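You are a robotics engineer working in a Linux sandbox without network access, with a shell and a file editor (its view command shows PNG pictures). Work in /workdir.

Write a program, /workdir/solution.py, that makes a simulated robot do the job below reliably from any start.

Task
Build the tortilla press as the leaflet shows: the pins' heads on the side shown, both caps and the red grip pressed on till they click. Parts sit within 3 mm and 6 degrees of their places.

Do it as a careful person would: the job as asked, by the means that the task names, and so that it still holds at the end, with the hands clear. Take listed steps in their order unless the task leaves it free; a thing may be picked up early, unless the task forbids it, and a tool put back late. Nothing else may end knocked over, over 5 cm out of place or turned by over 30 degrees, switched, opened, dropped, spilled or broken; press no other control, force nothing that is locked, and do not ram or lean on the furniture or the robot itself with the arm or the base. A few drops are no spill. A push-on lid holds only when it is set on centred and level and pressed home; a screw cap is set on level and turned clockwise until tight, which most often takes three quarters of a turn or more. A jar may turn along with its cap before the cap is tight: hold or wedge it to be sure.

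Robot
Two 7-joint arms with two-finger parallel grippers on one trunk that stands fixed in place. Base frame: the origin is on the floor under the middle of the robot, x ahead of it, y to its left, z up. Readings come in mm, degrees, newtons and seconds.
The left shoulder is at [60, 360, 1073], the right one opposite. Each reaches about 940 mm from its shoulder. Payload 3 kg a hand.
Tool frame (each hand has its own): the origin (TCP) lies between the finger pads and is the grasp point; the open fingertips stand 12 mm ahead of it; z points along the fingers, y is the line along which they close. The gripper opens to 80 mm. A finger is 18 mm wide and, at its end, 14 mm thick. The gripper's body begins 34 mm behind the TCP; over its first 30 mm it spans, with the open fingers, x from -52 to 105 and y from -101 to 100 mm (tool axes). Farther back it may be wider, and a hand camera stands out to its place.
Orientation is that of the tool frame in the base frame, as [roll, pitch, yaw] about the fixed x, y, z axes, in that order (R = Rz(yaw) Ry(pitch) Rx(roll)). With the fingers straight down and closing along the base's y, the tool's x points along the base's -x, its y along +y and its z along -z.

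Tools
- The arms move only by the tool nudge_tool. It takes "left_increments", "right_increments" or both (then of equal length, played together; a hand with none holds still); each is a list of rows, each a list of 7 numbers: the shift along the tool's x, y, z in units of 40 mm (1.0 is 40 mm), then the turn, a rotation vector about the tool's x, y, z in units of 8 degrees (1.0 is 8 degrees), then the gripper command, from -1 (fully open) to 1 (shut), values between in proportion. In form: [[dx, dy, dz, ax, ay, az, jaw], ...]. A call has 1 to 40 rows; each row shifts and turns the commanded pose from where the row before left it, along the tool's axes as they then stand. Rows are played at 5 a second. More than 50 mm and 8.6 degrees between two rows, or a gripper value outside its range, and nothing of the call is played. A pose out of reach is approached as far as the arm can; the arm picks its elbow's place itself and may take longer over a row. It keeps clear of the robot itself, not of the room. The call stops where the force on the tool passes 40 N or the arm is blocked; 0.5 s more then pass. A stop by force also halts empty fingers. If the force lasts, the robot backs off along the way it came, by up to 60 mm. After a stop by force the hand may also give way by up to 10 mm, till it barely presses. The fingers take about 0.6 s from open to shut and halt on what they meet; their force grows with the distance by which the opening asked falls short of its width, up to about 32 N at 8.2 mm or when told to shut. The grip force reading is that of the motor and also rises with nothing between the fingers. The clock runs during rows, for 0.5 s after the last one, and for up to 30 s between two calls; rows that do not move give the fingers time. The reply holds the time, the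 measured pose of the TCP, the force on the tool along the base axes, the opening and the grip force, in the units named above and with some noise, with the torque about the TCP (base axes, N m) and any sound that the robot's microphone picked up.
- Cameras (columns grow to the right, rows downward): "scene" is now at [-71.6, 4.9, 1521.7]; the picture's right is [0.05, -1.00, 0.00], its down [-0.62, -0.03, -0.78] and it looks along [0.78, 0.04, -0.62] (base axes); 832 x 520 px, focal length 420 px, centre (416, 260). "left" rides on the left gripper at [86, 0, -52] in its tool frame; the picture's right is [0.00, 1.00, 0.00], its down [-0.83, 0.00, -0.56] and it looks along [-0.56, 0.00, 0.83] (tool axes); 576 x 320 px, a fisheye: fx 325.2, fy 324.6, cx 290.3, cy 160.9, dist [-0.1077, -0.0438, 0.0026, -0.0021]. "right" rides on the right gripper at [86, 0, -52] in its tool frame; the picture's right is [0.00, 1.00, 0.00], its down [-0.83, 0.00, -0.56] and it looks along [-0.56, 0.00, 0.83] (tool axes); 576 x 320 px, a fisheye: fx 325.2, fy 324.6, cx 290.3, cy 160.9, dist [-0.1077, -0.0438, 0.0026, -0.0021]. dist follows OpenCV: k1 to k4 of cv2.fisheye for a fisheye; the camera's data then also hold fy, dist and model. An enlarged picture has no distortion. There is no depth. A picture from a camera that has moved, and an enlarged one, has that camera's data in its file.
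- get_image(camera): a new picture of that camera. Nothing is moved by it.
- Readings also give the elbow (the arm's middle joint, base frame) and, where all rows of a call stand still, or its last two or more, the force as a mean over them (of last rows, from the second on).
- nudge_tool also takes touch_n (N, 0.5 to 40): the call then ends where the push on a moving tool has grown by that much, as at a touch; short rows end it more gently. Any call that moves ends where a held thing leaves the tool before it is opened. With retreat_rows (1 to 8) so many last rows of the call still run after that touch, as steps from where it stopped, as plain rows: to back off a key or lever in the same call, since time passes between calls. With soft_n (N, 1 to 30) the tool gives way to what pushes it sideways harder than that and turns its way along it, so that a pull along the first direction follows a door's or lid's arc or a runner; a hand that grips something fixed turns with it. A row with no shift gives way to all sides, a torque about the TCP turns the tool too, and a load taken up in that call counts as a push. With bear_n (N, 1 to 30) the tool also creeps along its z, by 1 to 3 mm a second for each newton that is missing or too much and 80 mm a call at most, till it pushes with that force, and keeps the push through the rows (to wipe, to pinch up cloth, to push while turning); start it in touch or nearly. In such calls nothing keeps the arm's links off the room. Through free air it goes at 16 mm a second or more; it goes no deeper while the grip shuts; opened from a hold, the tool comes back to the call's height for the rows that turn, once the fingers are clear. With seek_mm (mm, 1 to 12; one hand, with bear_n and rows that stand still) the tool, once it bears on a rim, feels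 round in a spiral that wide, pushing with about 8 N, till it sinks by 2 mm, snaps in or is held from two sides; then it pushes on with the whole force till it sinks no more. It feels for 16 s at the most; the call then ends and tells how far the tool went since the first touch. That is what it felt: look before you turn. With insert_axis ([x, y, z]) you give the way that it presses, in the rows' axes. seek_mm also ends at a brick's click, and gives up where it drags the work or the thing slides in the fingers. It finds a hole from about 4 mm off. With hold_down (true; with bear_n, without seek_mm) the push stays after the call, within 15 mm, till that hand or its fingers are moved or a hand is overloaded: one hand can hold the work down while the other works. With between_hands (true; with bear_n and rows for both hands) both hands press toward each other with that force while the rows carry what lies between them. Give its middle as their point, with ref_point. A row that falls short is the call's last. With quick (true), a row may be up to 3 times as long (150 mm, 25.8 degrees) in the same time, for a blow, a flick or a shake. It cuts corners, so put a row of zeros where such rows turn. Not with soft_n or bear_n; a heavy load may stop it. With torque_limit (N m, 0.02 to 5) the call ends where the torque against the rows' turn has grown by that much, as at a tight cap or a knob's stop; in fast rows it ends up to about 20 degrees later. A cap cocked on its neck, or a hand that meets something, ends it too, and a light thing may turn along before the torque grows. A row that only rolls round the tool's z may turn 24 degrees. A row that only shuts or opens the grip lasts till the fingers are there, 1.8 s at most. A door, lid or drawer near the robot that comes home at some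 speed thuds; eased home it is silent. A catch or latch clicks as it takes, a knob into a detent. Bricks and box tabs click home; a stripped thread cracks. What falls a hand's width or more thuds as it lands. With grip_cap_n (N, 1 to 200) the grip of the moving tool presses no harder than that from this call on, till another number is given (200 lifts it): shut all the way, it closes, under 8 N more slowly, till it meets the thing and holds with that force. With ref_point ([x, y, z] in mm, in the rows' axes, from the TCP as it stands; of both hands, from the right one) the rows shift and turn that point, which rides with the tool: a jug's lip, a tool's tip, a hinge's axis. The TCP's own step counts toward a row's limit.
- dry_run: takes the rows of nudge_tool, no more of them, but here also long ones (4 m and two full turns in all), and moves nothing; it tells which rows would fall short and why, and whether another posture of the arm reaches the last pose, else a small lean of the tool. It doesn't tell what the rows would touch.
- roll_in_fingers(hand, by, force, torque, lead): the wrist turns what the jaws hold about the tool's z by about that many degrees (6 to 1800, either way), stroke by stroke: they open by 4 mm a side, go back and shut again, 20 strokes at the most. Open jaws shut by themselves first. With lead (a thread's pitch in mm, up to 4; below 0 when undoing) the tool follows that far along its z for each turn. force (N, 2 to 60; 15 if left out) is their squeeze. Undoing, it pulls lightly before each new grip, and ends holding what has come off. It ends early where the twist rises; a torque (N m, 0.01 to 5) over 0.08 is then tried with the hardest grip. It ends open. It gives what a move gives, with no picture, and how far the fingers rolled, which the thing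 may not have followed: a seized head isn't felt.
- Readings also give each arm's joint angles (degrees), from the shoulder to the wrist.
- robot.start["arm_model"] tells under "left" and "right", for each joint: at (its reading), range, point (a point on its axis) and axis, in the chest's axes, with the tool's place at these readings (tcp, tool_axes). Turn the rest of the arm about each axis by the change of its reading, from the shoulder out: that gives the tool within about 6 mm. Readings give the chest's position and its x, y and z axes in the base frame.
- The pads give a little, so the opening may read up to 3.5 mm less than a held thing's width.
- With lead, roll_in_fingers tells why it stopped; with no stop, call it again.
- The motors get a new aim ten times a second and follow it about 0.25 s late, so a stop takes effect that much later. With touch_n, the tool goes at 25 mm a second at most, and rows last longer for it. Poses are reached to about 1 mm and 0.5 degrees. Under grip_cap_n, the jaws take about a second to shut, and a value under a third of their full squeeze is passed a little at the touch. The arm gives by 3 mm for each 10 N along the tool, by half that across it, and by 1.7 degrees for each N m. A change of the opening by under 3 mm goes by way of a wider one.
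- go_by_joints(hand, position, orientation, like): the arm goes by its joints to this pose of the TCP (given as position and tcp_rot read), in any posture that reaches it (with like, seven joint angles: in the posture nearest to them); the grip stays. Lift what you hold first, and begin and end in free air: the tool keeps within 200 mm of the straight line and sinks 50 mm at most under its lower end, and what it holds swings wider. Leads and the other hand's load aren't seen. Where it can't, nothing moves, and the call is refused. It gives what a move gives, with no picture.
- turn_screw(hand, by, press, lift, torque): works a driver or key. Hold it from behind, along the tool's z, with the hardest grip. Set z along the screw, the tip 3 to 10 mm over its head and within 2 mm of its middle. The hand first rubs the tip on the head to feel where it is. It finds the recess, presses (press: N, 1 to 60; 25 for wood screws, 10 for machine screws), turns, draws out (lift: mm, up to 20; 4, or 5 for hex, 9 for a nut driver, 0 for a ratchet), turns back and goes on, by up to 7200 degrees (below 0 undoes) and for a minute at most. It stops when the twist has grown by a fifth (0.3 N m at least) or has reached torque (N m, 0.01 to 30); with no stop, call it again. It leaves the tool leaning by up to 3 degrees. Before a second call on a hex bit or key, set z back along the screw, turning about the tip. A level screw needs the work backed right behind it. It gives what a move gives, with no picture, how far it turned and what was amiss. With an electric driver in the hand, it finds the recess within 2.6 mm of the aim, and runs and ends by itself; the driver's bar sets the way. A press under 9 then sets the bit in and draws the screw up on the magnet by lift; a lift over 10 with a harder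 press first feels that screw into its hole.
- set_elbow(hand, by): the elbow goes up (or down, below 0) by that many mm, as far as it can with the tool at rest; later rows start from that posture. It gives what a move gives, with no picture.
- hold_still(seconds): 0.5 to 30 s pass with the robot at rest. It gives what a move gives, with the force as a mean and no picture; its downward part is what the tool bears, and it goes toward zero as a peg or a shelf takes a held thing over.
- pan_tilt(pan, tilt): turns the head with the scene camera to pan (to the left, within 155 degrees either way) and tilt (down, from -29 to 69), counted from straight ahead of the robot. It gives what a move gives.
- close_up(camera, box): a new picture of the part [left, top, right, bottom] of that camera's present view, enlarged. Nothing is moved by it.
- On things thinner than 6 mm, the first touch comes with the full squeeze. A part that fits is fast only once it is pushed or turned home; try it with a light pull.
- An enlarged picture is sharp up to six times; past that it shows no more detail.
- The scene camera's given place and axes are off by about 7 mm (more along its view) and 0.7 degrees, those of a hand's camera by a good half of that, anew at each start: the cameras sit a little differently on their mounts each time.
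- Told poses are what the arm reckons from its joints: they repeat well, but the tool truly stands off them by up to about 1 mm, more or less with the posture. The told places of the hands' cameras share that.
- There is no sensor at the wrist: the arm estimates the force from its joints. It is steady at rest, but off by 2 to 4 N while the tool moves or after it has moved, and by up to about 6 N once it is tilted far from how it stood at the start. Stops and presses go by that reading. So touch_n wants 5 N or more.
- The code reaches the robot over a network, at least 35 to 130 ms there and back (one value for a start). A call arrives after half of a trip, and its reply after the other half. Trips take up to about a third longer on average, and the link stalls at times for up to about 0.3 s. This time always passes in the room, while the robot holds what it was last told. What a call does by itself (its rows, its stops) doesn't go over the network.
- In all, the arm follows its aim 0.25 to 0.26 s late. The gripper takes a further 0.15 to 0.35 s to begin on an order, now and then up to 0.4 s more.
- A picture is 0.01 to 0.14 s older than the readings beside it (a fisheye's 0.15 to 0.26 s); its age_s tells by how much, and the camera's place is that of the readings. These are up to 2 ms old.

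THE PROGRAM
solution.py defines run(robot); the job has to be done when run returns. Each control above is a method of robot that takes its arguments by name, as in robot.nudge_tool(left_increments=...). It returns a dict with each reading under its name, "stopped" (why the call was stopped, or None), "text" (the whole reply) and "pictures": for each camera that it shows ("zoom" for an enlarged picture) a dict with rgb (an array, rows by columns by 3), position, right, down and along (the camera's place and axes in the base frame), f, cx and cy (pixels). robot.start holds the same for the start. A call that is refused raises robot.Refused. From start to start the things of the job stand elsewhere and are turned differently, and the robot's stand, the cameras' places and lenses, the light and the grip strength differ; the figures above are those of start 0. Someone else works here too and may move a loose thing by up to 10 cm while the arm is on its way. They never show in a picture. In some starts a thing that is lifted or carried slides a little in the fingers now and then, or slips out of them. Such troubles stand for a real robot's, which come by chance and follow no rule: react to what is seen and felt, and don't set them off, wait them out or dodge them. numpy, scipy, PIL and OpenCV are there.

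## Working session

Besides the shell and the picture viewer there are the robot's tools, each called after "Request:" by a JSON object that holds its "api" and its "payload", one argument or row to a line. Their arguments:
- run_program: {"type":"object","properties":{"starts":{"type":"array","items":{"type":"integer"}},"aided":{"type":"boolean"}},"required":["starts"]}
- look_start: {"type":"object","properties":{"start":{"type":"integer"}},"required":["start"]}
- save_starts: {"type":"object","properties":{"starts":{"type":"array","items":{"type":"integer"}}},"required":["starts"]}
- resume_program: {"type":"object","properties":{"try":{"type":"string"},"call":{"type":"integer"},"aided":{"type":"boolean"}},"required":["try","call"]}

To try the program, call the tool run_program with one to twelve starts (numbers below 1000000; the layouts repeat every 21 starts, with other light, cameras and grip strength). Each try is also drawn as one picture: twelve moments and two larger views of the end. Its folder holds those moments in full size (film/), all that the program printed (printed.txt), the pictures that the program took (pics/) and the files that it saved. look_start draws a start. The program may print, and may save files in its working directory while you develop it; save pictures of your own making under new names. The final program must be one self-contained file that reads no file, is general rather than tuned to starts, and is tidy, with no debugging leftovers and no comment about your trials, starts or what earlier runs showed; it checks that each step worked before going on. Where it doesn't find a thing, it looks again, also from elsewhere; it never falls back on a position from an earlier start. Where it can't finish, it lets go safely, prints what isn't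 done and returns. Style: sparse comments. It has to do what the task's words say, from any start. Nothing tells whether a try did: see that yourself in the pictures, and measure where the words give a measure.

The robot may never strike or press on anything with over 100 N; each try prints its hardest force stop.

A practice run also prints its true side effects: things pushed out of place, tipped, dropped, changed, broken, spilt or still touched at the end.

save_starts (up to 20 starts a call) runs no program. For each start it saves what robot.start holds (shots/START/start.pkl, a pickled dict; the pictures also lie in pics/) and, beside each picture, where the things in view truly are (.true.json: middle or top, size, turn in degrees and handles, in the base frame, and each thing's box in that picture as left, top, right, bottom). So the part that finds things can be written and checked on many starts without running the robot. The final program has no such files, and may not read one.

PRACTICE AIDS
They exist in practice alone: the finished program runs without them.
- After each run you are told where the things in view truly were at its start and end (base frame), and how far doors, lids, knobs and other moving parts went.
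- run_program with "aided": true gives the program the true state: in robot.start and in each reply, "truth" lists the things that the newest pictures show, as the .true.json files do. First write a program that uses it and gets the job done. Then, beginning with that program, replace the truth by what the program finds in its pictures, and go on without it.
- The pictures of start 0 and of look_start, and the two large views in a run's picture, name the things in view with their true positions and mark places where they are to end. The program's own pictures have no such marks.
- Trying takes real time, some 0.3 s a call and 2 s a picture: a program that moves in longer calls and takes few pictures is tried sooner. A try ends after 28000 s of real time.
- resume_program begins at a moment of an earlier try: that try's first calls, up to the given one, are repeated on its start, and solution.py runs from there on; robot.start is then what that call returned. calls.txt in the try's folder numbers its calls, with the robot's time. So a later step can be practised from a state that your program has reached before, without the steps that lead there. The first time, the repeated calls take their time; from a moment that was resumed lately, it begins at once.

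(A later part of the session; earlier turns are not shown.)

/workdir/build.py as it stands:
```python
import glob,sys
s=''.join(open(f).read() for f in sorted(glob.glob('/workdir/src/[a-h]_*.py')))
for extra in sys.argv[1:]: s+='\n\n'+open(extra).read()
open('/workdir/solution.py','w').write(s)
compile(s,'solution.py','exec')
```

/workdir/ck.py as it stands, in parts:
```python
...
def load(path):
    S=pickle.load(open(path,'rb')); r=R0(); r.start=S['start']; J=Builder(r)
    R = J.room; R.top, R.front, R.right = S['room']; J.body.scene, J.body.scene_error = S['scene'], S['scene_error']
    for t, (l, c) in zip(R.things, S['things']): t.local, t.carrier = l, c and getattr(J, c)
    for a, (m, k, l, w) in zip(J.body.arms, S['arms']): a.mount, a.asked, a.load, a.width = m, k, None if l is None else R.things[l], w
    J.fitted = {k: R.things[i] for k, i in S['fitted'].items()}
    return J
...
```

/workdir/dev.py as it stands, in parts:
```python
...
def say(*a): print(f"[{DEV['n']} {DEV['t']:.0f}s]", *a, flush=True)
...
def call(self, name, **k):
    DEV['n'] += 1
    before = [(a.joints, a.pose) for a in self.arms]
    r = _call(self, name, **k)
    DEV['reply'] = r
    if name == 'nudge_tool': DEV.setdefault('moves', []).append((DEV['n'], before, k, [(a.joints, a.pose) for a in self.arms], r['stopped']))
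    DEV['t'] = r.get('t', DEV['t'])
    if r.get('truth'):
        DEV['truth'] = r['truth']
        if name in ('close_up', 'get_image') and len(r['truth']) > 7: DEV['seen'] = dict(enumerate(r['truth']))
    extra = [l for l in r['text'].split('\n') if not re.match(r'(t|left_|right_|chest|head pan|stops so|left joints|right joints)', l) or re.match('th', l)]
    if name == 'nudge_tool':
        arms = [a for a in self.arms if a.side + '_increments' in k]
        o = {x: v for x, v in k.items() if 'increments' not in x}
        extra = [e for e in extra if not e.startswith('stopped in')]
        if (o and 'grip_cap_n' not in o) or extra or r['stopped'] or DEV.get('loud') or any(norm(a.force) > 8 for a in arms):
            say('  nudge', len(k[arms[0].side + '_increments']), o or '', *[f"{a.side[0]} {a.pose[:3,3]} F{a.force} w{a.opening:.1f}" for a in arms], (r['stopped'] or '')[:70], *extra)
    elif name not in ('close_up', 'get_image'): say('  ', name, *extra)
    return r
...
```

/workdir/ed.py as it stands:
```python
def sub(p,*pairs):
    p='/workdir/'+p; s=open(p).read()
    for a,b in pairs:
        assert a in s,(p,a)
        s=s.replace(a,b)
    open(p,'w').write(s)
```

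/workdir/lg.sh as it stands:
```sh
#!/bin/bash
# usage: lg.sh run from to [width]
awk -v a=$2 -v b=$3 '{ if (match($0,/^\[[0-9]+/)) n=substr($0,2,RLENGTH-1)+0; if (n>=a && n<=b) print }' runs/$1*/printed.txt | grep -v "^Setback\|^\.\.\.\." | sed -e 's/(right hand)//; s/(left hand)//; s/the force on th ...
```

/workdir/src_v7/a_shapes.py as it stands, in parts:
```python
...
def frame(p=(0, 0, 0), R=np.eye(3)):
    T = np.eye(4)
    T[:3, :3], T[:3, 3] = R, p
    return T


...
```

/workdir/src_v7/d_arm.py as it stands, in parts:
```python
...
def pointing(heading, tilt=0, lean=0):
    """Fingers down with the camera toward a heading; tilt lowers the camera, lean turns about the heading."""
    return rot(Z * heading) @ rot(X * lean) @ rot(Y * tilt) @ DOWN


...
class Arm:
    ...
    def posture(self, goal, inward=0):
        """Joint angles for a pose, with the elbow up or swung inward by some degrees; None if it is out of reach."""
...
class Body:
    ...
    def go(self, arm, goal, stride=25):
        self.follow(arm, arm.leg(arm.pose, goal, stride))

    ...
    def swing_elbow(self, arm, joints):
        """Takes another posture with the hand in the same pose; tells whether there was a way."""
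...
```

```bash
cd /workdir; ./lg.sh 034_start75 95 200 230 | grep -v "^\[[0-9]* [0-9]*s\] \(fit\|match\)" | cut -c1-250 | head -120
```

```text
[95 196s] measure pin low pin
[95 196s] error low pin True [-0.5 -3.4 -0. ] 0.6626311230722836 err [-0.1 -0.8 2.1] yaw -0 tilt 90 | base err [-0.3 -0.5 3. ] yaw -1 tilt 0
[95 196s] STEP low cap cpu 29
[95 196s] pick right cap
[97 202s] go_by_joints
[98 207s] inspect right cap 14
[99 207s] -> [ 679.6 -284.7 925.5] -108.4 err [0.6 0.3 1.5] yaw 2 tilt 90
[101 219s] DRIFT right [ 62.9 38.6 -66.2 108. 47.5 61.8 85. ] planned [ 5.8 18.7 0. 111.2 7.4 47.9 109.3] gap 74
[101 219s] inspect right cap 5
[102 219s] SETBACK the cap is not where it was
[102 219s] free_hands
[102 219s] let_go right
[104 223s] DRIFT right [ 66.1 34.8 -72. 105.7 42.7 67.2 87.5] planned [ 5.1 13.9 0. 108.3 6.8 55.8 109.7] gap 64
[105 229s] DRIFT right [ 135.4 49.2 -145.8 121.9 25.9 100.8 -65.7] planned [ 14. -35.8 -0. 123.3 0. 92.5 -36. ] gap 92
[106 235s] go_by_joints
[106 235s] overview
[110 235s] top 916.1 front 502.0 right -360.0
[110 235s] leaflet [786. 465.2 917.3] 3 
[110 235s] base [648. 171.4 916.8] -2 err [-0.3 -0.5 3. ] yaw -1 tilt 0
[110 235s] plate [630.1 171.7 949.3] -1 err [-1. -0.3 1.3] yaw 1 tilt 0
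[110 235s] block [614.2 658.9 931.1] 47 err [ 0.2 -1.1 1.1] yaw -1 tilt 0
[110 235s] lever [740.8 -16.2 927.2] -8 err [ 0.8 -0.2 1.2] yaw 0 tilt 90
[110 235s] grip [644.5 -93.9 930.1] 15 err [-0.5 -0.9 1.1] yaw -0 tilt 90
[110 235s] rest [ 882.8 -118.6 916.1] 80 
[110 235s] cap [ 757.3 -293.8 925.6] -104 err [ 0.3 -0.8 1.6] yaw -2 tilt 90
[110 235s] cap [ 723.8 -218.4 925.6] -55 err [-0.2 -0.4 1.6] yaw 3 tilt 90
[110 235s] pin [ 909.7 -123.8 930.9] 83 err [-1.3 -1.1 0.9] yaw -29 tilt 90
[110 235s] pin [538. 168.5 979.1] 88 err [-0.1 -0.8 2.1] yaw -0 tilt 90
[110 235s] review
[110 235s] locate base
[111 240s] inspect left base 25 0.7
[114 240s] -> [648.6 171.4 915.6] -1.5 err [ 0.4 -0.6 1.8] yaw -0 tilt 0
[114 240s] measure plate plate
[114 240s] error plate True [ 0.1 0.1 -0. ] 0.6467878193206202 err [-0.3 -0.1 0.2] yaw -0 tilt 0 | base err [ 0.4 -0.6 1.8] yaw -0 tilt 0
[114 240s] measure pin low pin
[114 240s] error low pin True [-0.4 -2.3 -0. ] 0.6562585337943778 err [ 0.9 -0.2 1.1] yaw 0 tilt 90 | base err [ 0.4 -0.6 1.8] yaw -0 tilt 0
[114 240s] STEP low cap cpu 33
[114 240s] pick right cap
[117 251s] go_by_joints
[118 253s] nudge 11 r [ 702.6 -288. 1047.5] F[-0.6 -1. 1. ] w79.6 stopped in row 8 : the arm was blocked (forearm on somethi the right forearm leant on something, up to 72 N
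[118 253s] SETBACK the right hand did not get to its place (stopped in row 8 : the arm was blocked (forearm on something outside); the commanded pose is now the measured one)
[118 253s] DRIFT right [ 2. 18.5 5. 97.3 -1.9 64.5 87.8] planned [ 5.7 30.5 -0. 85.3 0. 64.2 109.3] gap -22
[118 253s] free_hands
[118 253s] let_go right
[119 254s] nudge 3 r [ 702.6 -288. 1047.4] F[-0.7 -0.8 1.1] w79.6 the right forearm leant on something, up to 15 N
[120 256s] nudge 9 r [ 702.9 -288.3 1106.5] F[-0.2 0.5 1.6] w79.6 the right forearm leant on something, up to 17 N
[120 256s] DRIFT right [ 2.1 16.6 4.9 91.3 -1.6 72.4 87.4] planned [ 6.4 16.3 -0. 91.4 -0.1 72.3 86.6] gap -13
[121 263s] overview
[125 263s] top 916.1 front 502.0 right -360.0
[125 263s] leaflet [786. 465.2 917.3] 3 
[125 263s] base [648.6 171.4 915.6] -1 err [ 0.4 -0.6 1.8] yaw -0 tilt 0
[125 263s] plate [630.8 171.9 948.2] -2 err [-0.3 -0.1 0.2] yaw -0 tilt 0
[125 263s] block [614.2 658.9 931.1] 47 err [ 0.2 -1.1 1.1] yaw -1 tilt 0
[125 263s] lever [740.8 -16.2 927.2] -8 err [ 0.8 -0.2 1.2] yaw 0 tilt 90
[125 263s] grip [644.5 -93.9 930.1] 15 err [-0.5 -0.9 1.1] yaw -0 tilt 90
[125 263s] rest [ 882.8 -118.6 916.1] 80 
[125 263s] cap [ 757.3 -293.8 925.6] -104 err [ 0.3 -0.8 1.6] yaw -2 tilt 90
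[125 263s] cap [ 723.8 -218.4 925.6] -55 err [-0.2 -0.4 1.6] yaw 3 tilt 90
[125 263s] pin [ 909.7 -123.8 930.9] 83 err [-1.3 -1.1 0.9] yaw -29 tilt 90
[125 263s] pin [538.9 169.2 978.1] 88 err [ 0.9 -0.2 1.1] yaw 0 tilt 90
[125 263s] review
[125 263s] locate base
[126 268s] inspect left base 25 0.7
[129 268s] -> [649. 171.3 916. ] -1.3 err [ 0.6 -0.6 2.2] yaw -0 tilt 0
[129 268s] measure plate plate
[129 268s] error plate True [ 0.1 0.1 -0. ] 0.6451900059827858 err [-0.1 -0.1 0.5] yaw 0 tilt 0 | base err [ 0.6 -0.6 2.2] yaw -0 tilt 0
[129 268s] measure pin low pin
[129 268s] error low pin True [-0.9 -2.4 0.1] 0.33402258106852434 err [ 0.6 -0.5 1.1] yaw 1 tilt 90 | base err [ 0.6 -0.6 2.2] yaw -0 tilt 0
[129 268s] STEP low cap cpu 36
[129 268s] pick right cap
[132 279s] go_by_joints
[133 281s] nudge 11 r [ 709.5 -288. 1046.8] F[-1.3 0.1 1.1] w79.6 stopped in row 8 : the arm was blocked; the commanded pose the right forearm leant on something, up to 62 N hardest press of base, trunk or arm so far: 61 N
[133 281s] SETBACK the right hand did not get to its place (stopped in row 8 : the arm was blocked; the commanded pose is now the measured one)
[133 281s] DRIFT right [ 7.5 19.7 -1.4 95.8 0.8 64.5 89.1] planned [ 5.7 30.5 -0. 85.3 0. 64.2 109.3] gap -25
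[133 281s] free_hands
[133 281s] let_go right
[134 283s] nudge 3 r [ 709.6 -287.9 1047.1] F[-1.5 -0.1 0.9] w79.6 the right forearm leant on something, up to 35 N hardest press of base, trunk or arm so far: 61 N
[135 284s] nudge 10 r [ 700.2 -282.4 1048.3] F[-1.3 -0.3 1.8] w79.6 stopped in row 3 : the arm was blocked (forearm on somethi the right forearm leant on something, up to 40 N hardest press of base, trunk or arm so far: 61 N
[135 284s] SETBACK the right hand did not get to its place (stopped in row 3 : the arm was blocked (forearm on something outside); the commanded pose is now the measured one)
[135 284s] DRIFT right [ 8. 17.8 -1.2 98.1 0.6 64.1 89.9] planned [ 6.3 17.4 0. 90. 0.2 72.4 89.5] gap -16
[136 291s] nudge 31 r [ 399.9 -275. 1270.8] F[-1.3 0.2 1.1] w79.6 hardest press of base, trunk or arm so far: 61 N
[136 291s] overview
[140 291s] top 916.1 front 502.0 right -360.0
[140 291s] leaflet [786. 465.2 917.3] 3 
[140 291s] base [649. 171.3 916. ] -1 err [ 0.6 -0.6 2.2] yaw -0 tilt 0
[140 291s] plate [631.1 171.9 948.5] -2 err [-0.1 -0.1 0.5] yaw 0 tilt 0
[140 291s] block [614.2 658.9 931.1] 47 err [ 0.2 -1.1 1.1] yaw -1 tilt 0
[140 291s] lever [740.8 -16.2 927.2] -8 err [ 0.8 -0.2 1.2] yaw 0 tilt 90
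[140 291s] grip [644.5 -93.9 930.1] 15 err [-0.5 -0.9 1.1] yaw -0 tilt 90
[140 291s] rest [ 882.8 -118.6 916.1] 80 
[140 291s] cap [ 757.3 -293.8 925.6] -104 err [ 0.3 -0.8 1.6] yaw -2 tilt 90
[140 291s] cap [ 723.8 -218.4 925.6] -55 err [-0.2 -0.4 1.6] yaw 3 tilt 90
[140 291s] pin [ 909.7 -123.8 930.9] 83 err [-1.3 -1.1 0.9] yaw -29 tilt 90
[140 291s] pin [538.6 168.9 978.1] 89 err [ 0.6 -0.5 1.1] yaw 1 tilt 90
[140 291s] review
[140 291s] locate base
[141 296s] nudge 14 l [ 571. 171.4 1125.8] F[-0.4 -0.8 0.3] w78.1 hardest press of base, trunk or arm so far: 61 N
[141 296s] inspect left base 25 0.7
[144 296s] -> [648.8 171.1 915.6] -1.4 err [ 0.5 -0.8 1.8] yaw -0 tilt 0
[144 296s] measure plate plate
[144 296s] error plate True [ 0.1 0.2 -0. ] 0.6675341815492511 err [-0.2 -0.2 0.2] yaw -0 tilt 0 | base err [ 0.5 -0.8 1.8] yaw -0 tilt 0
[144 296s] measure pin low pin
[144 296s] error low pin True [-0.7 -2.2 0.1] 0.5054473759658209 err [ 0.6 -0.3 1.2] yaw 0 tilt 90 | base err [ 0.5 -0.8 1.8] yaw -0 tilt 0
[144 296s] STEP low cap cpu 38
[144 296s] pick right cap
[145 301s] nudge 14 l [ 399.1 481.2 1268.4] F[ 0.2 -1.5 0.5] w78.1 hardest press of base, trunk or arm so far: 61 N
[146 305s] nudge 15 r [ 610.9 -285.3 1114.1] F[-1.8 0. 3.2] w79.6 hardest press of base, trunk or arm so far: 61 N
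[147 306s] go_by_joints hardest press of base, trunk or arm so far: 61 N
[148 310s] nudge 11 r [ 707.4 -282. 1041.5] F[-0.6 0.1 1.9] w79.6 stopped in row 9 : the arm was blocked (forearm on somethi the right forearm leant on something, up to 62 N hardest press of base, trunk or arm so far: 61 N
[148 310s] SETBACK the right hand did not get to its place (stopped in row 9 : the arm was blocked (forearm on something outside); the commanded pose is now the measured one)
[148 310s] DRIFT right [12.7 19.3 -6.7 97.1 2.4 63.3 92. ] planned [ 5.7 30.5 -0. 85.3 0. 64.2 109.3] gap -18
[148 310s] free_hands
[148 310s] let_go right
[149 311s] nudge 3 r [ 707.3 -281.9 1041.2] F[-1.4 1.3 1.3] w79.6 hardest press of base, trunk or arm so far: 61 N
[150 314s] nudge 9 r [ 706.7 -281.8 1101.1] F[-1.3 0.7 1.7] w79.6 hardest press of base, trunk or arm so far: 61 N
[150 314s] DRIFT right [12.8 17.2 -6.8 91.3 2.1 71.3 92.2] planned [ 6.9 17.1 -0. 91.3 -0. 71.3 93.5] gap -10
[151 321s] nudge 31 r [ 399.7 -275.1 1269.7] F[0.7 1.2 0.6] w79.6 hardest press of base, trunk or arm so far: 61 N
[151 321s] overview
[155 321s] top 916.1 front 502.0 right -360.0
[155 321s] leaflet [786. 465.2 917.3] 3 
```

```bash
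cd /workdir && grep -n "go_by_joints" runs/034_start75/calls.txt | cut -c1-330 | head; sed -n 96,99p runs/034_start75/calls.txt | cut -c1-300; python3 - <<'EOF'
import pickle,numpy as np
np.set_printoptions(precision=1,suppress=True,linewidth=200)
m,moves=pickle.load(open('/workdir/runs/034_start75/moves.pkl','rb'))
for n,b,k,a,st in moves:
    if 95<=n<=182 and 'right_increments' in k: print(n,len(k['right_increments']),b[1][0],b[1][1][:3,3],'->',a[1][0],a[1][1][:3,3],(st or '')[:30])
EOF
```

```text
51:51 108.8 s go_by_joints
54:54 117.9 s go_by_joints
71:71 153.3 s go_by_joints
97:97 201.9 s go_by_joints
106:106 234.7 s go_by_joints
117:117 250.9 s go_by_joints
132:132 278.7 s go_by_joints
147:147 306.5 s go_by_joints
162:162 336.1 s go_by_joints
167:167 346.9 s go_by_joints
96 199.6 s nudge_tool
97 201.9 s go_by_joints
98 207.3 s nudge_tool
99 207.4 s close_up
96 8 [ 24.9  13.1  20.2 110.9   1.5  39.7 -46.7] [ 526.4  106.3 1051.4] -> [ 24.4   9.6  20.7 105.6   2.6  48.3 -46.8] [ 525.7  106.5 1115.8] 
98 24 [ 75.7  10.9 -33.9 104.9  15.4  50.1 -54.9] [ 525.4  106.8 1116.1] -> [ 48.1  21.  -47.  109.2  25.4  56.  -79.8] [ 676.7 -291.3 1003.2] 
100 40 [ 48.1  21.  -47.  109.2  25.4  56.  -79.8] [ 676.7 -291.3 1003.2] -> [ 68.5  31.5 -77.   99.3  38.   75.3  91.6] [ 678.5 -286.  1097. ] 
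101 11 [ 68.5  31.5 -77.   99.3  38.   75.3  91.6] [ 678.5 -286.  1097. ] -> [ 62.9  38.6 -66.2 108.   47.5  61.8  85. ] [ 678.8 -284.9  962.3] 
103 3 [ 62.9  38.6 -66.2 108.   47.5  61.8  85. ] [ 678.8 -284.9  962.3] -> [ 62.9  38.6 -66.2 108.   47.5  61.8  85. ] [ 678.8 -284.9  962.4] 
104 10 [ 62.9  38.6 -66.2 108.   47.5  61.8  85. ] [ 678.8 -284.9  962.4] -> [ 66.1  34.8 -72.  105.7  42.7  67.2  87.5] [ 676.9 -291.4 1022. ] 
105 26 [ 66.1  34.8 -72.  105.7  42.7  67.2  87.5] [ 676.9 -291.4 1022. ] -> [ 135.4   49.2 -145.8  121.9   25.9  100.8  -65.7] [ 398.6 -275.9 1268.6] 
116 15 [ 14.1 -36.2  -0.2 123.8   0.1  92.2 -36.2] [ 398.4 -275.7 1268.5] -> [ -0.3  -0.3   8.  112.5   0.3  68.   47.9] [ 609.8 -284.5 1113.4] 
118 11 [ -0.3  -0.3   8.  112.6   0.4  67.9  47.8] [ 609.6 -284.9 1113.1] -> [ 2.  18.5  5.  97.3 -1.9 64.5 87.8] [ 702.6 -288.  1047.5] stopped in row 8 (right hand):
119 3 [ 2.  18.5  5.  97.3 -1.9 64.5 87.8] [ 702.6 -288.  1047.5] -> [ 2.  18.5  5.  97.3 -1.9 64.4 87.8] [ 702.6 -288.  1047.4] 
120 9 [ 2.  18.5  5.  97.3 -1.9 64.4 87.8] [ 702.6 -288.  1047.4] -> [ 2.1 16.6  4.9 91.3 -1.6 72.4 87.4] [ 702.9 -288.3 1106.5] 
121 30 [ 2.1 16.6  4.9 91.3 -1.6 72.4 87.4] [ 702.9 -288.3 1106.5] -> [ 20.3 -35.7  -4.1 123.1  -2.4  92.5 -33. ] [ 401.3 -273.8 1269.9] 
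131 15 [ 20.2 -35.7  -4.1 123.1  -2.4  92.5 -33. ] [ 401.2 -273.7 1269.9] -> [  6.   -0.2   1.9 112.6   0.2  67.7  48.1] [ 610.6 -283.4 1112.2] 
133 11 [  6.   -0.3   1.9 112.6   0.2  67.6  48. ] [ 610.4 -283.3 1112.6] -> [ 7.5 19.7 -1.4 95.8  0.8 64.5 89.1] [ 709.5 -288.  1046.8] stopped in row 8 (right hand):
134 3 [ 7.5 19.7 -1.4 95.8  0.8 64.5 89.1] [ 709.5 -288.  1046.8] -> [ 7.5 19.6 -1.4 95.7  0.8 64.5 89.1] [ 709.6 -287.9 1047.1] 
135 10 [ 7.5 19.6 -1.4 95.7  0.8 64.5 89.1] [ 709.6 -287.9 1047.1] -> [ 8.  17.8 -1.2 98.1  0.6 64.1 89.9] [ 700.2 -282.4 1048.3] stopped in row 3 (right hand):
136 31 [ 8.  17.8 -1.2 98.1  0.6 64.1 89.9] [ 700.2 -282.4 1048.3] -> [ 25.9 -36.1  -8.  123.   -4.5  92.9 -30.8] [ 399.9 -275.  1270.8] 
146 15 [ 25.9 -36.1  -8.  122.9  -4.5  92.9 -30.8] [ 400.  -274.7 1270.8] -> [ 11.2  -0.3  -3.5 112.4  -0.1  67.9  48.2] [ 610.9 -285.3 1114.1] 
148 11 [ 11.2  -0.3  -3.5 112.5  -0.1  67.8  48.1] [ 610.7 -285.4 1114.3] -> [12.7 19.3 -6.7 97.1  2.4 63.3 92. ] [ 707.4 -282.  1041.5] stopped in row 9 (right hand):
149 3 [12.7 19.3 -6.7 97.1  2.4 63.3 92. ] [ 707.4 -282.  1041.5] -> [12.7 19.4 -6.7 97.1  2.4 63.4 92. ] [ 707.3 -281.9 1041.2] 
150 9 [12.7 19.4 -6.7 97.1  2.4 63.4 92. ] [ 707.3 -281.9 1041.2] -> [12.8 17.2 -6.8 91.3  2.1 71.3 92.2] [ 706.7 -281.8 1101.1] 
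151 31 [12.8 17.2 -6.8 91.3  2.1 71.3 92.2] [ 706.7 -281.8 1101.1] -> [ 32.5 -37.1 -12.2 123.4  -7.5  92.8 -27.5] [ 399.7 -275.1 1269.7] 
161 15 [ 32.5 -37.1 -12.2 123.3  -7.5  92.8 -27.5] [ 399.9 -275.  1269.6] -> [ 17.7  -0.3  -9.8 112.7   0.   67.7  48. ] [ 610.1 -283.5 1112.3] 
163 11 [ 17.7  -0.3  -9.8 112.7   0.   67.6  48. ] [ 609.9 -283.4 1112.6] -> [ 17.1  23.6 -13.2  92.9   6.1  64.3  92.3] [ 724.7 -290.1 1029.8] stopped in row 9 (right hand):
164 3 [ 17.1  23.6 -13.2  92.9   6.1  64.3  92.3] [ 724.7 -290.1 1029.8] -> [ 17.1  23.6 -13.2  93.    6.1  64.2  92.3] [ 724.7 -290.1 1029.5] 
165 10 [ 17.1  23.6 -13.2  93.    6.1  64.2  92.3] [ 724.7 -290.1 1029.5] -> [ 17.   21.5 -13.4  87.2   5.3  72.   92.6] [ 724.8 -290.5 1088.6] 
166 12 [ 17.   21.5 -13.4  87.2   5.3  72.   92.6] [ 724.8 -290.5 1088.6] -> [ 19.7  -0.8 -12.3 113.5   0.   67.3  81. ] [ 607.4 -289.3 1110.5] 
168 20 [ 19.7  -0.7 -12.3 113.5   0.   67.3  81.1] [ 607.6 -289.2 1110.3] -> [ 36.7 -37.4 -15.1 122.8  -8.9  93.7 -26. ] [ 400.4 -275.7 1270.2] 
178 15 [ 36.7 -37.3 -15.1 122.8  -8.9  93.7 -26. ] [ 400.4 -275.6 1270.1] -> [ 21.6  -0.3 -13.7 112.3  -0.3  67.9  48.5] [ 611.  -283.9 1114.8] 
180 11 [ 21.6  -0.3 -13.7 112.4  -0.3  67.8  48.4] [ 610.8 -284.  1115. ] -> [ 20.2  28.2 -17.5  88.6   8.8  65.1  97.8] [ 741.7 -289.7 1015.9] stopped in row 10 (right hand)
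181 3 [ 20.2  28.2 -17.5  88.6   8.8  65.1  97.8] [ 741.7 -289.7 1015.9] -> [ 20.2  28.1 -17.5  88.7   8.8  65.   97.7] [ 741.7 -289.9 1016.3] 
182 10 [ 20.2  28.1 -17.5  88.7   8.8  65.   97.7] [ 741.7 -289.9 1016.3] -> [ 20.   26.  -17.9  83.1   7.9  72.7  98.4] [ 741.7 -289.8 1075.6] 
```

```bash
cd /workdir && cat ck.py; cat a4.py; cat fake.py
```

```text
import sys,pickle,glob,time
src=''.join(open(f).read() for f in sorted(glob.glob('/workdir/src/[a-h]_*.py')))
exec(compile(src,'sol','exec'))
np.set_printoptions(precision=1, suppress=True, linewidth=200)
class R0:
    class Refused(Exception): pass
def load(path):
    S=pickle.load(open(path,'rb')); r=R0(); r.start=S['start']; J=Builder(r)
    R = J.room; R.top, R.front, R.right = S['room']; J.body.scene, J.body.scene_error = S['scene'], S['scene_error']
    for t, (l, c) in zip(R.things, S['things']): t.local, t.carrier = l, c and getattr(J, c)
    for a, (m, k, l, w) in zip(J.body.arms, S['arms']): a.mount, a.asked, a.load, a.width = m, k, None if l is None else R.things[l], w
    J.fitted = {k: R.things[i] for k, i in S['fitted'].items()}
    return J
def cks(run,seat): return sorted(glob.glob(f'/workdir/runs/{run}*/ck_{seat}_*.pkl'),key=lambda p:int(p.split('_')[-1][:-4]))
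def desc(T):
    z=T[:3,2]; x=T[:3,0]; y=T[:3,1]
    return 'h%.0f t%.0f l%.0f'%(np.degrees(np.arctan2(y[0],-y[1]))+0,np.degrees(np.arcsin(-x[2]/max(np.hypot(x[2],z[2]),1e-9))),np.degrees(np.arcsin(y[2])))
exec(open('/workdir/ck.py').read())
for k in (0,-4,-3):
    p=cks('029_start55','low_cap')[k]; J=load(p); R=J.room; P=J.plan; print(p)
    for thing in [t for t in R.known(*J.fitted.values()) if t.kind=='cap']:
        u=P.good_for(J.left,thing,'low cap'); t0=time.time()
        print(thing.pose[:3,3], round(yaw_of(thing.pose)), 'direct', bool(P.grasp(J.left,thing,u)))
        for giver in J.body.arms:
            t0=time.time(); pl=P.relay(giver,J.left,thing,u); print('  ',giver.side,None if pl is None else (pl[:2,3],round(yaw_of(pl))),f'{time.time()-t0:.1f}s')
import sys,pickle,time,traceback,json,glob
import t2
src=''.join(open(f).read() for f in sorted(glob.glob('/workdir/src/[a-h]_*.py')))
exec(compile(src,'sol','exec'))
class Fake:
    class Refused(Exception): pass
    def __init__(s,n):
        s.start=pickle.load(open(f'shots/{n}/start.pkl','rb')); s.r={k:v for k,v in s.start.items() if k not in('pictures',)}; s.rows=0; s.calls=0; s.log=[]
        s.T={h:frame(s.r[h+'_position'],Rotation.from_euler('xyz',s.r[h+'_tcp_rot'],degrees=True).as_matrix()) for h in('left','right')}; s.stop={'left':0,'right':0}
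    def nudge_tool(s,**k):
        s.calls+=1
        for h in('left','right'):
            for r in k.get(h+'_increments',[]):
                assert norm(r[:3])*40<=50 and norm(r[3:6])*8<=8.6,r
                s.T[h]=s.T[h]@frame(np.array(r[:3])*40,rot(np.array(r[3:6])*8)); s.rows+=1
                s.r[h+'_gripper_width']=max(40*(1-r[6]),s.stop[h])
                if r[6]<1: s.stop[h]=0
                a=getattr(s.job,h); q=s.r[h+'_joint angles']=a.track(np.array(s.r[h+'_joint angles']),[s.T[h]])[0]
                if s.job.room.right:
                    w=[s.job.plan.link_gap(a,q),a.spare(q),q[3]]; s.worst=np.minimum(s.worst,w)
                    if (w[0]<10 or w[1]<0 or w[2]<30) and '-b' in sys.argv: print('BAD',h,'call',s.calls,[x.name for x in traceback.extract_stack()][2:-3],np.round(w),np.round(s.T[h][:3,3]),np.round(q))
            s.r[h+'_position']=s.T[h][:3,3]; s.r[h+'_tcp_rot']=Rotation.from_matrix(s.T[h][:3,:3]).as_euler('xyz',degrees=True)
        s.r['text']=''; return s.r
    worst=[999]*3; swings=0
    def go_by_joints(s,hand,like,**k): "-s" in sys.argv and print("SW",hand,np.round(s.T[hand][:3,3]),np.round(s.r[hand+"_joint angles"]),np.round(like),getattr(s.job,hand).load is not None); s.r[hand+'_joint angles']=np.array(like); s.swings+=1; return s.r
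def make(n,verbose=False):
    L,tr=t2.load(n); f=Fake(n); J=Builder(f); f.job=J; R=J.room
    try: R.front,R.right,lp,rp=pickle.load(open(f'cache/{n}.pkl','rb'))
    except Exception:
        sh=t2.pano(L); Q=t2.Room(); Q.find_counter(sh); Q.find(sh,Q.leaflet,10); Q.find(sh,Q.base,10); seen=Q.base.pose; Q.base.pose=tr['base'][0]; sh.pose=sh.pose@Q.register(sh,seen); Q.leaflet.local=None; Q.find_counter(sh); Q.survey(sh)
        R.front,R.right,lp,rp=Q.front,Q.right,Q.leaflet.pose,Q.rest.pose; pickle.dump((R.front,R.right,lp,rp),open(f'cache/{n}.pkl','wb'))
    tr['leaflet']=[lp]; a,b=tr['pin']; tr['rest']=[frame((a[:3,3]+b[:3,3])/2-Z*14.7,a[:3,:3])]
    for t in R.things: t.local=tr[t.kind].pop()
    ev=f.log
    def first(a):
        J.ready=True; J.body.play({arm: arm.leg(arm.pose, PARKING[arm.sign], 36) for arm in J.body.arms}, 1)
    J.first_look=first; J.inspect=lambda *a,**k:None; J.sight=lambda *a:None; J.refit=lambda *a,**k:True; J.look_in_hand=lambda *a:True; J.body.shoot=lambda *a:None; J.butt_lever=lambda a:None
    g0=J.plan.grasp
    def grasp(arm,thing,usable):
        g=g0(arm,thing,usable)
        if g: J.last=g,thing
        return g
    J.plan.grasp=grasp
    d0=J.plan.drag
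    def drag(*a):
        J.last=None; return d0(*a)
    J.plan.drag=drag
    sh0=J.body.shut
    def desc(T):
        z=T[:3,2]; x=T[:3,0]; y=T[:3,1]
        return 'h%.0f t%.0f l%.0f'%(np.degrees(np.arctan2(y[0],-y[1]))+0,np.degrees(np.arcsin(-x[2]/max(np.hypot(x[2],z[2]),1e-9))),np.degrees(np.arcsin(y[2])))
    def shut(arm,o=0):
        if J.last and norm(J.last[0].tool[:3,3]-arm.pose[:3,3])<3:
            f.stop[arm.side]=J.last[0].width; ev.append(f'{arm.side[0]}:{J.last[1].kind}{J.last[0].width}@{arm.pose[0,3]-R.front:.0f},{arm.pose[1,3]:.0f},{arm.pose[2,3]-915:.0f} {desc(arm.pose)}')
        else: f.stop[arm.side]=0 if o else 66; ev.append(f'{arm.side[0]}:hold{o} {desc(arm.pose)}')
        sh0(arm,o)
    J.body.shut=shut
    def press(arm,seat,helper=None): J.slide_in(arm,seat,0,-5)
    J.press=press
    lg=J.let_go
    def let_go(arm,*a,**k):
        ev.append('->'+desc(arm.pose) if arm.load else '-> base %.0f,%.0f,%.0f'%(R.base.pose[0,3]-R.front,R.base.pose[1,3],yaw_of(R.base.pose))); lg(arm,*a,**k)
    J.let_go=let_go
    def measure(shot,thing,seat):
        thing.local=frame(SEATS[seat][0][:3,3],thing.local[:3,:3]); return True
    J.measure=measure
    J.overview=lambda:None
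    return J,f
if __name__=='__main__':
    import os; os.makedirs('cache',exist_ok=True)
    v='-v' in sys.argv
    for n in map(int,[a for a in sys.argv[1:] if a[0]!='-'] or range(20)):
        J,f=make(n); t0=time.time(); res='ok'
        try:
            J.first_look(0)
            for s in SEATS: J.step(s)
            J.review()
        except Setback as e: res=f'FAIL {e} at {traceback.extract_tb(e.__traceback__)[-2].name}'
        print(n,res,list(J.fitted)[-1:],'rows',f.rows,'calls',f.calls,'cpu %.0f'%(time.time()-t0),'front',J.room.front,'gap/spare/j4',np.round(f.worst),'swings',f.swings,flush=True)
        if v or res!='ok': print('   ',' | '.join(f.log))
```

```bash
cd /workdir && python3 - <<'EOF'
from ed import sub
sub('dev.py',("    elif name not in ('close_up', 'get_image'): say('  ', name, *extra)","""    elif name == 'go_by_joints':
        i = k['hand'] == 'right'; say('  ', name, before[i][0], 'like', np.array(k['like']), 'got', self.arms[i].joints, *extra)
    elif name not in ('close_up', 'get_image'): say('  ', name, *extra)"""))
EOF
cat > hook.py <<'EOF'
a = J.right
for p, h in (((610, -284, 1113), 140), ((660, -284, 1113), 140), ((500, -100, 1113), 180), ((740, -200, 1050), 180), ((400, -275, 1270), 230)):
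    T = frame(p, pointing(h))
    J.body.go(a, T, 30)
    for sw in (0, 8, 15, 30, 45, 30, 15, 0):
        q = a.posture(T, sw)
        if q is not None: J.body.swing_elbow(a, q)
    print()
raise SystemExit
EOF
python3 build.py dev.py
```

```text
(no output)
```

Request:
{"api": "run_program", "payload": {
  "starts": [13],
  "aided": true
}}

```text
start 13: the program ran to its end; ended at 61 s after 44 calls; force stops 0; side effects: none; picture: runs/035_start13/film.png
truly, at the start (base frame, mm): press base middle [822.0, -22.0, 970.0], turned -6.0 degrees; top plate middle [765.0, 238.0, 940.0], turned -96.0 degrees; pressure block middle [740.0, 470.0, 930.0], turned -12.0 degrees; press lever middle [798.0, -172.0, 926.0], turned 177.0 degrees; pivot pin middle [783.0, -332.0, 930.0], turned 104.0 degrees; pivot pin middle [837.0, -318.0, 930.0], turned 104.0 degrees; lever grip middle [690.0, -240.0, 929.0], turned -166.0 degrees; pin cap middle [647.0, -299.0, 924.0], turned -22.0 degrees; pin cap middle [691.0, -409.0, 924.0], turned 10.0 degrees; pin rest middle [813.0, -338.0, 923.0], turned -76.0 degrees; tortilla press leaflet middle [979.0, 310.0, 1048.0], turned -90.0 degrees
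truly, at the end (base frame, mm): press base middle [822.0, -22.0, 970.0], turned -6.0 degrees; top plate middle [765.0, 238.0, 940.0], turned -96.0 degrees; pressure block middle [740.0, 470.0, 930.0], turned -12.0 degrees; press lever middle [798.0, -172.0, 926.0], turned 177.0 degrees; pivot pin middle [783.0, -332.0, 930.0], turned 104.0 degrees; pivot pin middle [837.0, -318.0, 930.0], turned 104.0 degrees; lever grip middle [690.0, -240.0, 929.0], turned -166.0 degrees; pin cap middle [647.0, -299.0, 924.0], turned -22.0 degrees; pin cap middle [691.0, -409.0, 924.0], turned 10.0 degrees; tortilla press leaflet middle [979.0, 310.0, 1048.0], turned -90.0 degrees
truly, parts that move: wrap drawer slides from 0 (shut) to 357 (open) mm: 0 at the start, 0 to 0 on the way, 0 at the end
.5   0.   66.5  30.6] got [ 33.8  -8.   -3.1 121.3  -0.5  66.6  31.2]

[29 40s]    go_by_joints [20.4 28.6 -9.3 81.9  4.9 70.  10.8] like [13.2 28.1 -0.  82.2  0.  69.7 13.2] got [14.6 28.3 -1.7 81.9  1.  69.9 13. ]
[30 42s]    go_by_joints [14.6 28.3 -1.7 81.9  1.  69.9 13. ] like [19.5 28.4 -8.  82.1  4.  69.8 11. ] got [18.9 28.4 -7.4 82.   3.9 69.9 11.4]
[31 43s]    go_by_joints [18.9 28.4 -7.4 82.   3.9 69.9 11.4] like [ 24.9  28.9 -15.   82.1   7.6  70.    9.1] got [ 23.9  28.9 -13.7  81.9   7.2  70.1   9.6]
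[32 44s]    go_by_joints [ 23.9  28.9 -13.7  81.9   7.2  70.1   9.6] like [ 36.1  31.3 -30.   81.8  15.9  71.2   4.6] got [ 36.7  31.7 -30.9  81.6  16.8  71.4   4.5]
[33 45s]    go_by_joints [ 36.7  31.7 -30.9  81.6  16.8  71.4   4.5] like [ 46.4  35.7 -45.   81.3  25.6  73.3  -0.4] got [ 44.2  34.8 -41.7  81.1  23.6  73.1   0.9]
[34 46s]    go_by_joints [ 44.2  34.8 -41.7  81.1  23.6  73.1   0.9] like [ 36.1  31.3 -30.   81.8  15.9  71.2   4.6] got [ 37.1  31.9 -31.5  81.5  17.   71.5   4.4]
[35 47s]    go_by_joints [ 37.1  31.9 -31.5  81.5  17.   71.5   4.4] like [ 24.9  28.9 -15.   82.1   7.6  70.    9.1] got [ 24.9  29.2 -15.1  81.8   7.7  70.3   9.4]
[36 49s]    go_by_joints [ 24.9  29.2 -15.1  81.8   7.7  70.3   9.4] like [13.2 28.1 -0.  82.2  0.  69.7 13.2] got [13.  28.4  0.3 82.  -0.2 69.8 13.6]

[38 54s]    go_by_joints [ 14.9 -35.8  -0.5 123.2  -0.3  92.7 -35.3] like [ 14.  -35.7  -0.  123.3   0.   92.5 -36. ] got [ 14.9 -35.8  -0.5 123.2  -0.3  92.7 -35.3]
[39 55s]    go_by_joints [ 14.9 -35.8  -0.5 123.2  -0.3  92.7 -35.3] like [ 26.  -36.2  -8.  123.2  -4.7  92.7 -30.6] got [ 25.  -36.2  -7.2 123.1  -4.3  92.9 -30.8]
[40 56s]    go_by_joints [ 25.  -36.2  -7.2 123.1  -4.3  92.9 -30.8] like [ 36.8 -37.6 -14.9 123.1  -9.1  93.4 -25.7] got [ 37.1 -37.6 -15.1 123.   -9.3  93.6 -25.3]
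[41 57s]    go_by_joints [ 37.1 -37.6 -15.1 123.   -9.3  93.6 -25.3] like [ 62.8 -44.5 -30.  122.1 -20.7  97.8 -12.6] got [ 59.9 -43.5 -28.4 122.3 -19.4  97.1 -13.7]
[42 58s]    go_by_joints [ 59.9 -43.5 -28.4 122.3 -19.4  97.1 -13.7] like [ 62.8 -44.5 -30.  122.1 -20.7  97.8 -12.6] got [ 60.8 -43.9 -28.8 122.3 -19.9  97.3 -13.2]
[43 60s]    go_by_joints [ 60.8 -43.9 -28.8 122.3 -19.9  97.3 -13.2] like [ 36.8 -37.6 -14.9 123.1  -9.1  93.4 -25.7] got [ 37.3 -37.9 -15.2 123.3  -9.6  93.2 -25.1]
[44 61s]    go_by_joints [ 37.3 -37.9 -15.2 123.3  -9.6  93.2 -25.1] like [ 14.  -35.7  -0.  123.3   0.   92.5 -36. ] got [ 14.  -36.    0.2 123.4  -0.1  92.2 -35.7]
```

```bash
cd /workdir && rm hook.py; sed -e 's/  */ /g' runs/035_start13/printed.txt | head -30
```

```text
[2 3s] go_by_joints [ 3.2 -0.3 4.8 112.7 -0.1 67.7 47.7] like [ 7.9 -0.3 0. 112.7 0. 67.7 47.9] got [ 3.1 -0.3 4.8 112.7 -0.1 67.7 47.7]
[3 4s] go_by_joints [ 3.1 -0.3 4.8 112.7 -0.1 67.7 47.7] like [ 15.9 -0.3 -8. 112.7 -0.1 67.7 47.9] got [ 3.1 -0.3 4.8 112.7 -0.1 67.7 47.7]
[4 6s] go_by_joints [ 3.1 -0.3 4.8 112.7 -0.1 67.7 47.7] like [ 22.9 -0.3 -15. 112.7 -0.1 67.7 47.9] got [ 3.1 -0.3 4.8 112.7 -0.1 67.7 47.7]
[5 8s] go_by_joints [ 3.1 -0.3 4.8 112.7 -0.1 67.7 47.7] like [ 37.9 -0.4 -30. 112.7 -0.2 67.6 48. ] got [ 3.1 -0.3 4.8 112.7 -0.1 67.7 47.7]
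[6 10s] go_by_joints [ 3.1 -0.3 4.8 112.7 -0.1 67.7 47.7] like [ 53. -0.5 -45. 112.7 -0.4 67.5 48.2] got [ 3.1 -0.3 4.8 112.7 -0.1 67.7 47.7]
[7 11s] go_by_joints [ 3.1 -0.3 4.8 112.7 -0.1 67.7 47.7] like [ 37.9 -0.4 -30. 112.7 -0.2 67.6 48. ] got [ 3.1 -0.3 4.8 112.7 -0.1 67.7 47.7]
[8 13s] go_by_joints [ 3.1 -0.3 4.8 112.7 -0.1 67.7 47.7] like [ 22.9 -0.3 -15. 112.7 -0.1 67.7 47.9] got [ 3.1 -0.3 4.8 112.7 -0.1 67.7 47.7]
[9 14s] go_by_joints [ 3.1 -0.3 4.8 112.7 -0.1 67.7 47.7] like [ 7.9 -0.3 0. 112.7 0. 67.7 47.9] got [ 3.1 -0.3 4.8 112.7 -0.1 67.7 47.7]

[11 16s] go_by_joints [ 3. 8.4 4.5 101.5 -0.8 70.2 47.4] like [ 7.2 8.4 0. 101.7 0. 70. 47.2] got [ 3. 8.4 4.5 101.6 -0.8 70.1 47.4]
[12 17s] go_by_joints [ 3. 8.4 4.5 101.6 -0.8 70.1 47.4] like [ 14.7 8.4 -8. 101.7 1.2 70. 46.4] got [ 8.7 8.4 -1.6 101.5 0.2 70.1 46.8]
[13 18s] go_by_joints [ 8.7 8.4 -1.6 101.5 0.2 70.1 46.8] like [ 21.3 8.5 -15. 101.8 2.3 69.9 45.8] got [ 20.1 8.7 -13.8 101.5 2.2 70.1 45.5]
[14 19s] go_by_joints [ 20.1 8.7 -13.8 101.5 2.2 70.1 45.5] like [ 35.2 9.6 -30. 101.5 5.1 70.2 43.8] got [ 32.3 9.3 -26.9 101.6 4.4 70.2 43.8]
[15 20s] go_by_joints [ 32.3 9.3 -26.9 101.6 4.4 70.2 43.8] like [ 48.7 11.5 -45. 101.5 8.6 70.5 41.4] got [ 46.2 11. -42.2 101.5 7.8 70.4 41.6]
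[16 22s] go_by_joints [ 46.2 11. -42.2 101.5 7.8 70.4 41.6] like [ 35.2 9.6 -30. 101.5 5.1 70.2 43.8] got [ 33.2 9.5 -27.9 101.6 4.6 70.2 43.7]
[17 23s] go_by_joints [ 33.2 9.5 -27.9 101.6 4.6 70.2 43.7] like [ 21.3 8.5 -15. 101.8 2.3 69.9 45.8] got [ 20.6 8.7 -14.4 101.6 2.2 70.1 45.3]
[18 24s] go_by_joints [ 20.6 8.7 -14.4 101.6 2.2 70.1 45.3] like [ 7.2 8.4 0. 101.7 0. 70. 47.2] got [ 7.6 8.4 -0.5 101.6 0. 70. 46.8]

[20 28s] go_by_joints [ 19.1 -8.1 11. 121.4 1.6 66.6 29.5] like [ 30.6 -8. 0. 121.5 0. 66.5 30.6] got [ 27.1 -8. 3.3 121.4 0.5 66.6 30.4]
[21 29s] go_by_joints [ 27.1 -8. 3.3 121.4 0.5 66.6 30.4] like [ 38.9 -8.1 -8. 121.5 -1.2 66.5 31.6] got [ 34.5 -8. -3.8 121.4 -0.6 66.5 31.3]
[22 30s] go_by_joints [ 34.5 -8. -3.8 121.4 -0.6 66.5 31.3] like [ 46.3 -8.3 -15. 121.5 -2.4 66.5 32.5] got [ 39.5 -8. -8.6 121.4 -1.3 66.6 31.8]
[23 31s] go_by_joints [ 39.5 -8. -8.6 121.4 -1.3 66.6 31.8] like [ 62.1 -9.2 -30. 121.4 -5. 66.7 34.4] got [ 58.4 -9. -26.5 121.4 -4.4 66.7 34.2]
[24 33s] go_by_joints [ 58.4 -9. -26.5 121.4 -4.4 66.7 34.2] like [ 78.3 -11.4 -45. 121.3 -8.8 67.1 37.3] got [ 74.4 -10.8 -41.4 121.2 -7.9 67.1 36.8]
[25 34s] go_by_joints [ 74.4 -10.8 -41.4 121.2 -7.9 67.1 36.8] like [ 62.1 -9.2 -30. 121.4 -5. 66.7 34.4] got [ 59.8 -9.1 -27.8 121.3 -4.6 66.8 34.4]
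[26 35s] go_by_joints [ 59.8 -9.1 -27.8 121.3 -4.6 66.8 34.4] like [ 46.3 -8.3 -15. 121.5 -2.4 66.5 32.5] got [ 46.5 -8.3 -15.2 121.3 -2.4 66.7 32.6]
[27 36s] go_by_joints [ 46.5 -8.3 -15.2 121.3 -2.4 66.7 32.6] like [ 30.6 -8. 0. 121.5 0. 66.5 30.6] got [ 33.8 -8. -3.1 121.3 -0.5 66.6 31.2]

[29 40s] go_by_joints [20.4 28.6 -9.3 81.9 4.9 70. 10.8] like [13.2 28.1 -0. 82.2 0. 69.7 13.2] got [14.6 28.3 -1.7 81.9 1. 69.9 13. ]
[30 42s] go_by_joints [14.6 28.3 -1.7 81.9 1. 69.9 13. ] like [19.5 28.4 -8. 82.1 4. 69.8 11. ] got [18.9 28.4 -7.4 82. 3.9 69.9 11.4]
[31 43s] go_by_joints [18.9 28.4 -7.4 82. 3.9 69.9 11.4] like [ 24.9 28.9 -15. 82.1 7.6 70. 9.1] got [ 23.9 28.9 -13.7 81.9 7.2 70.1 9.6]
```

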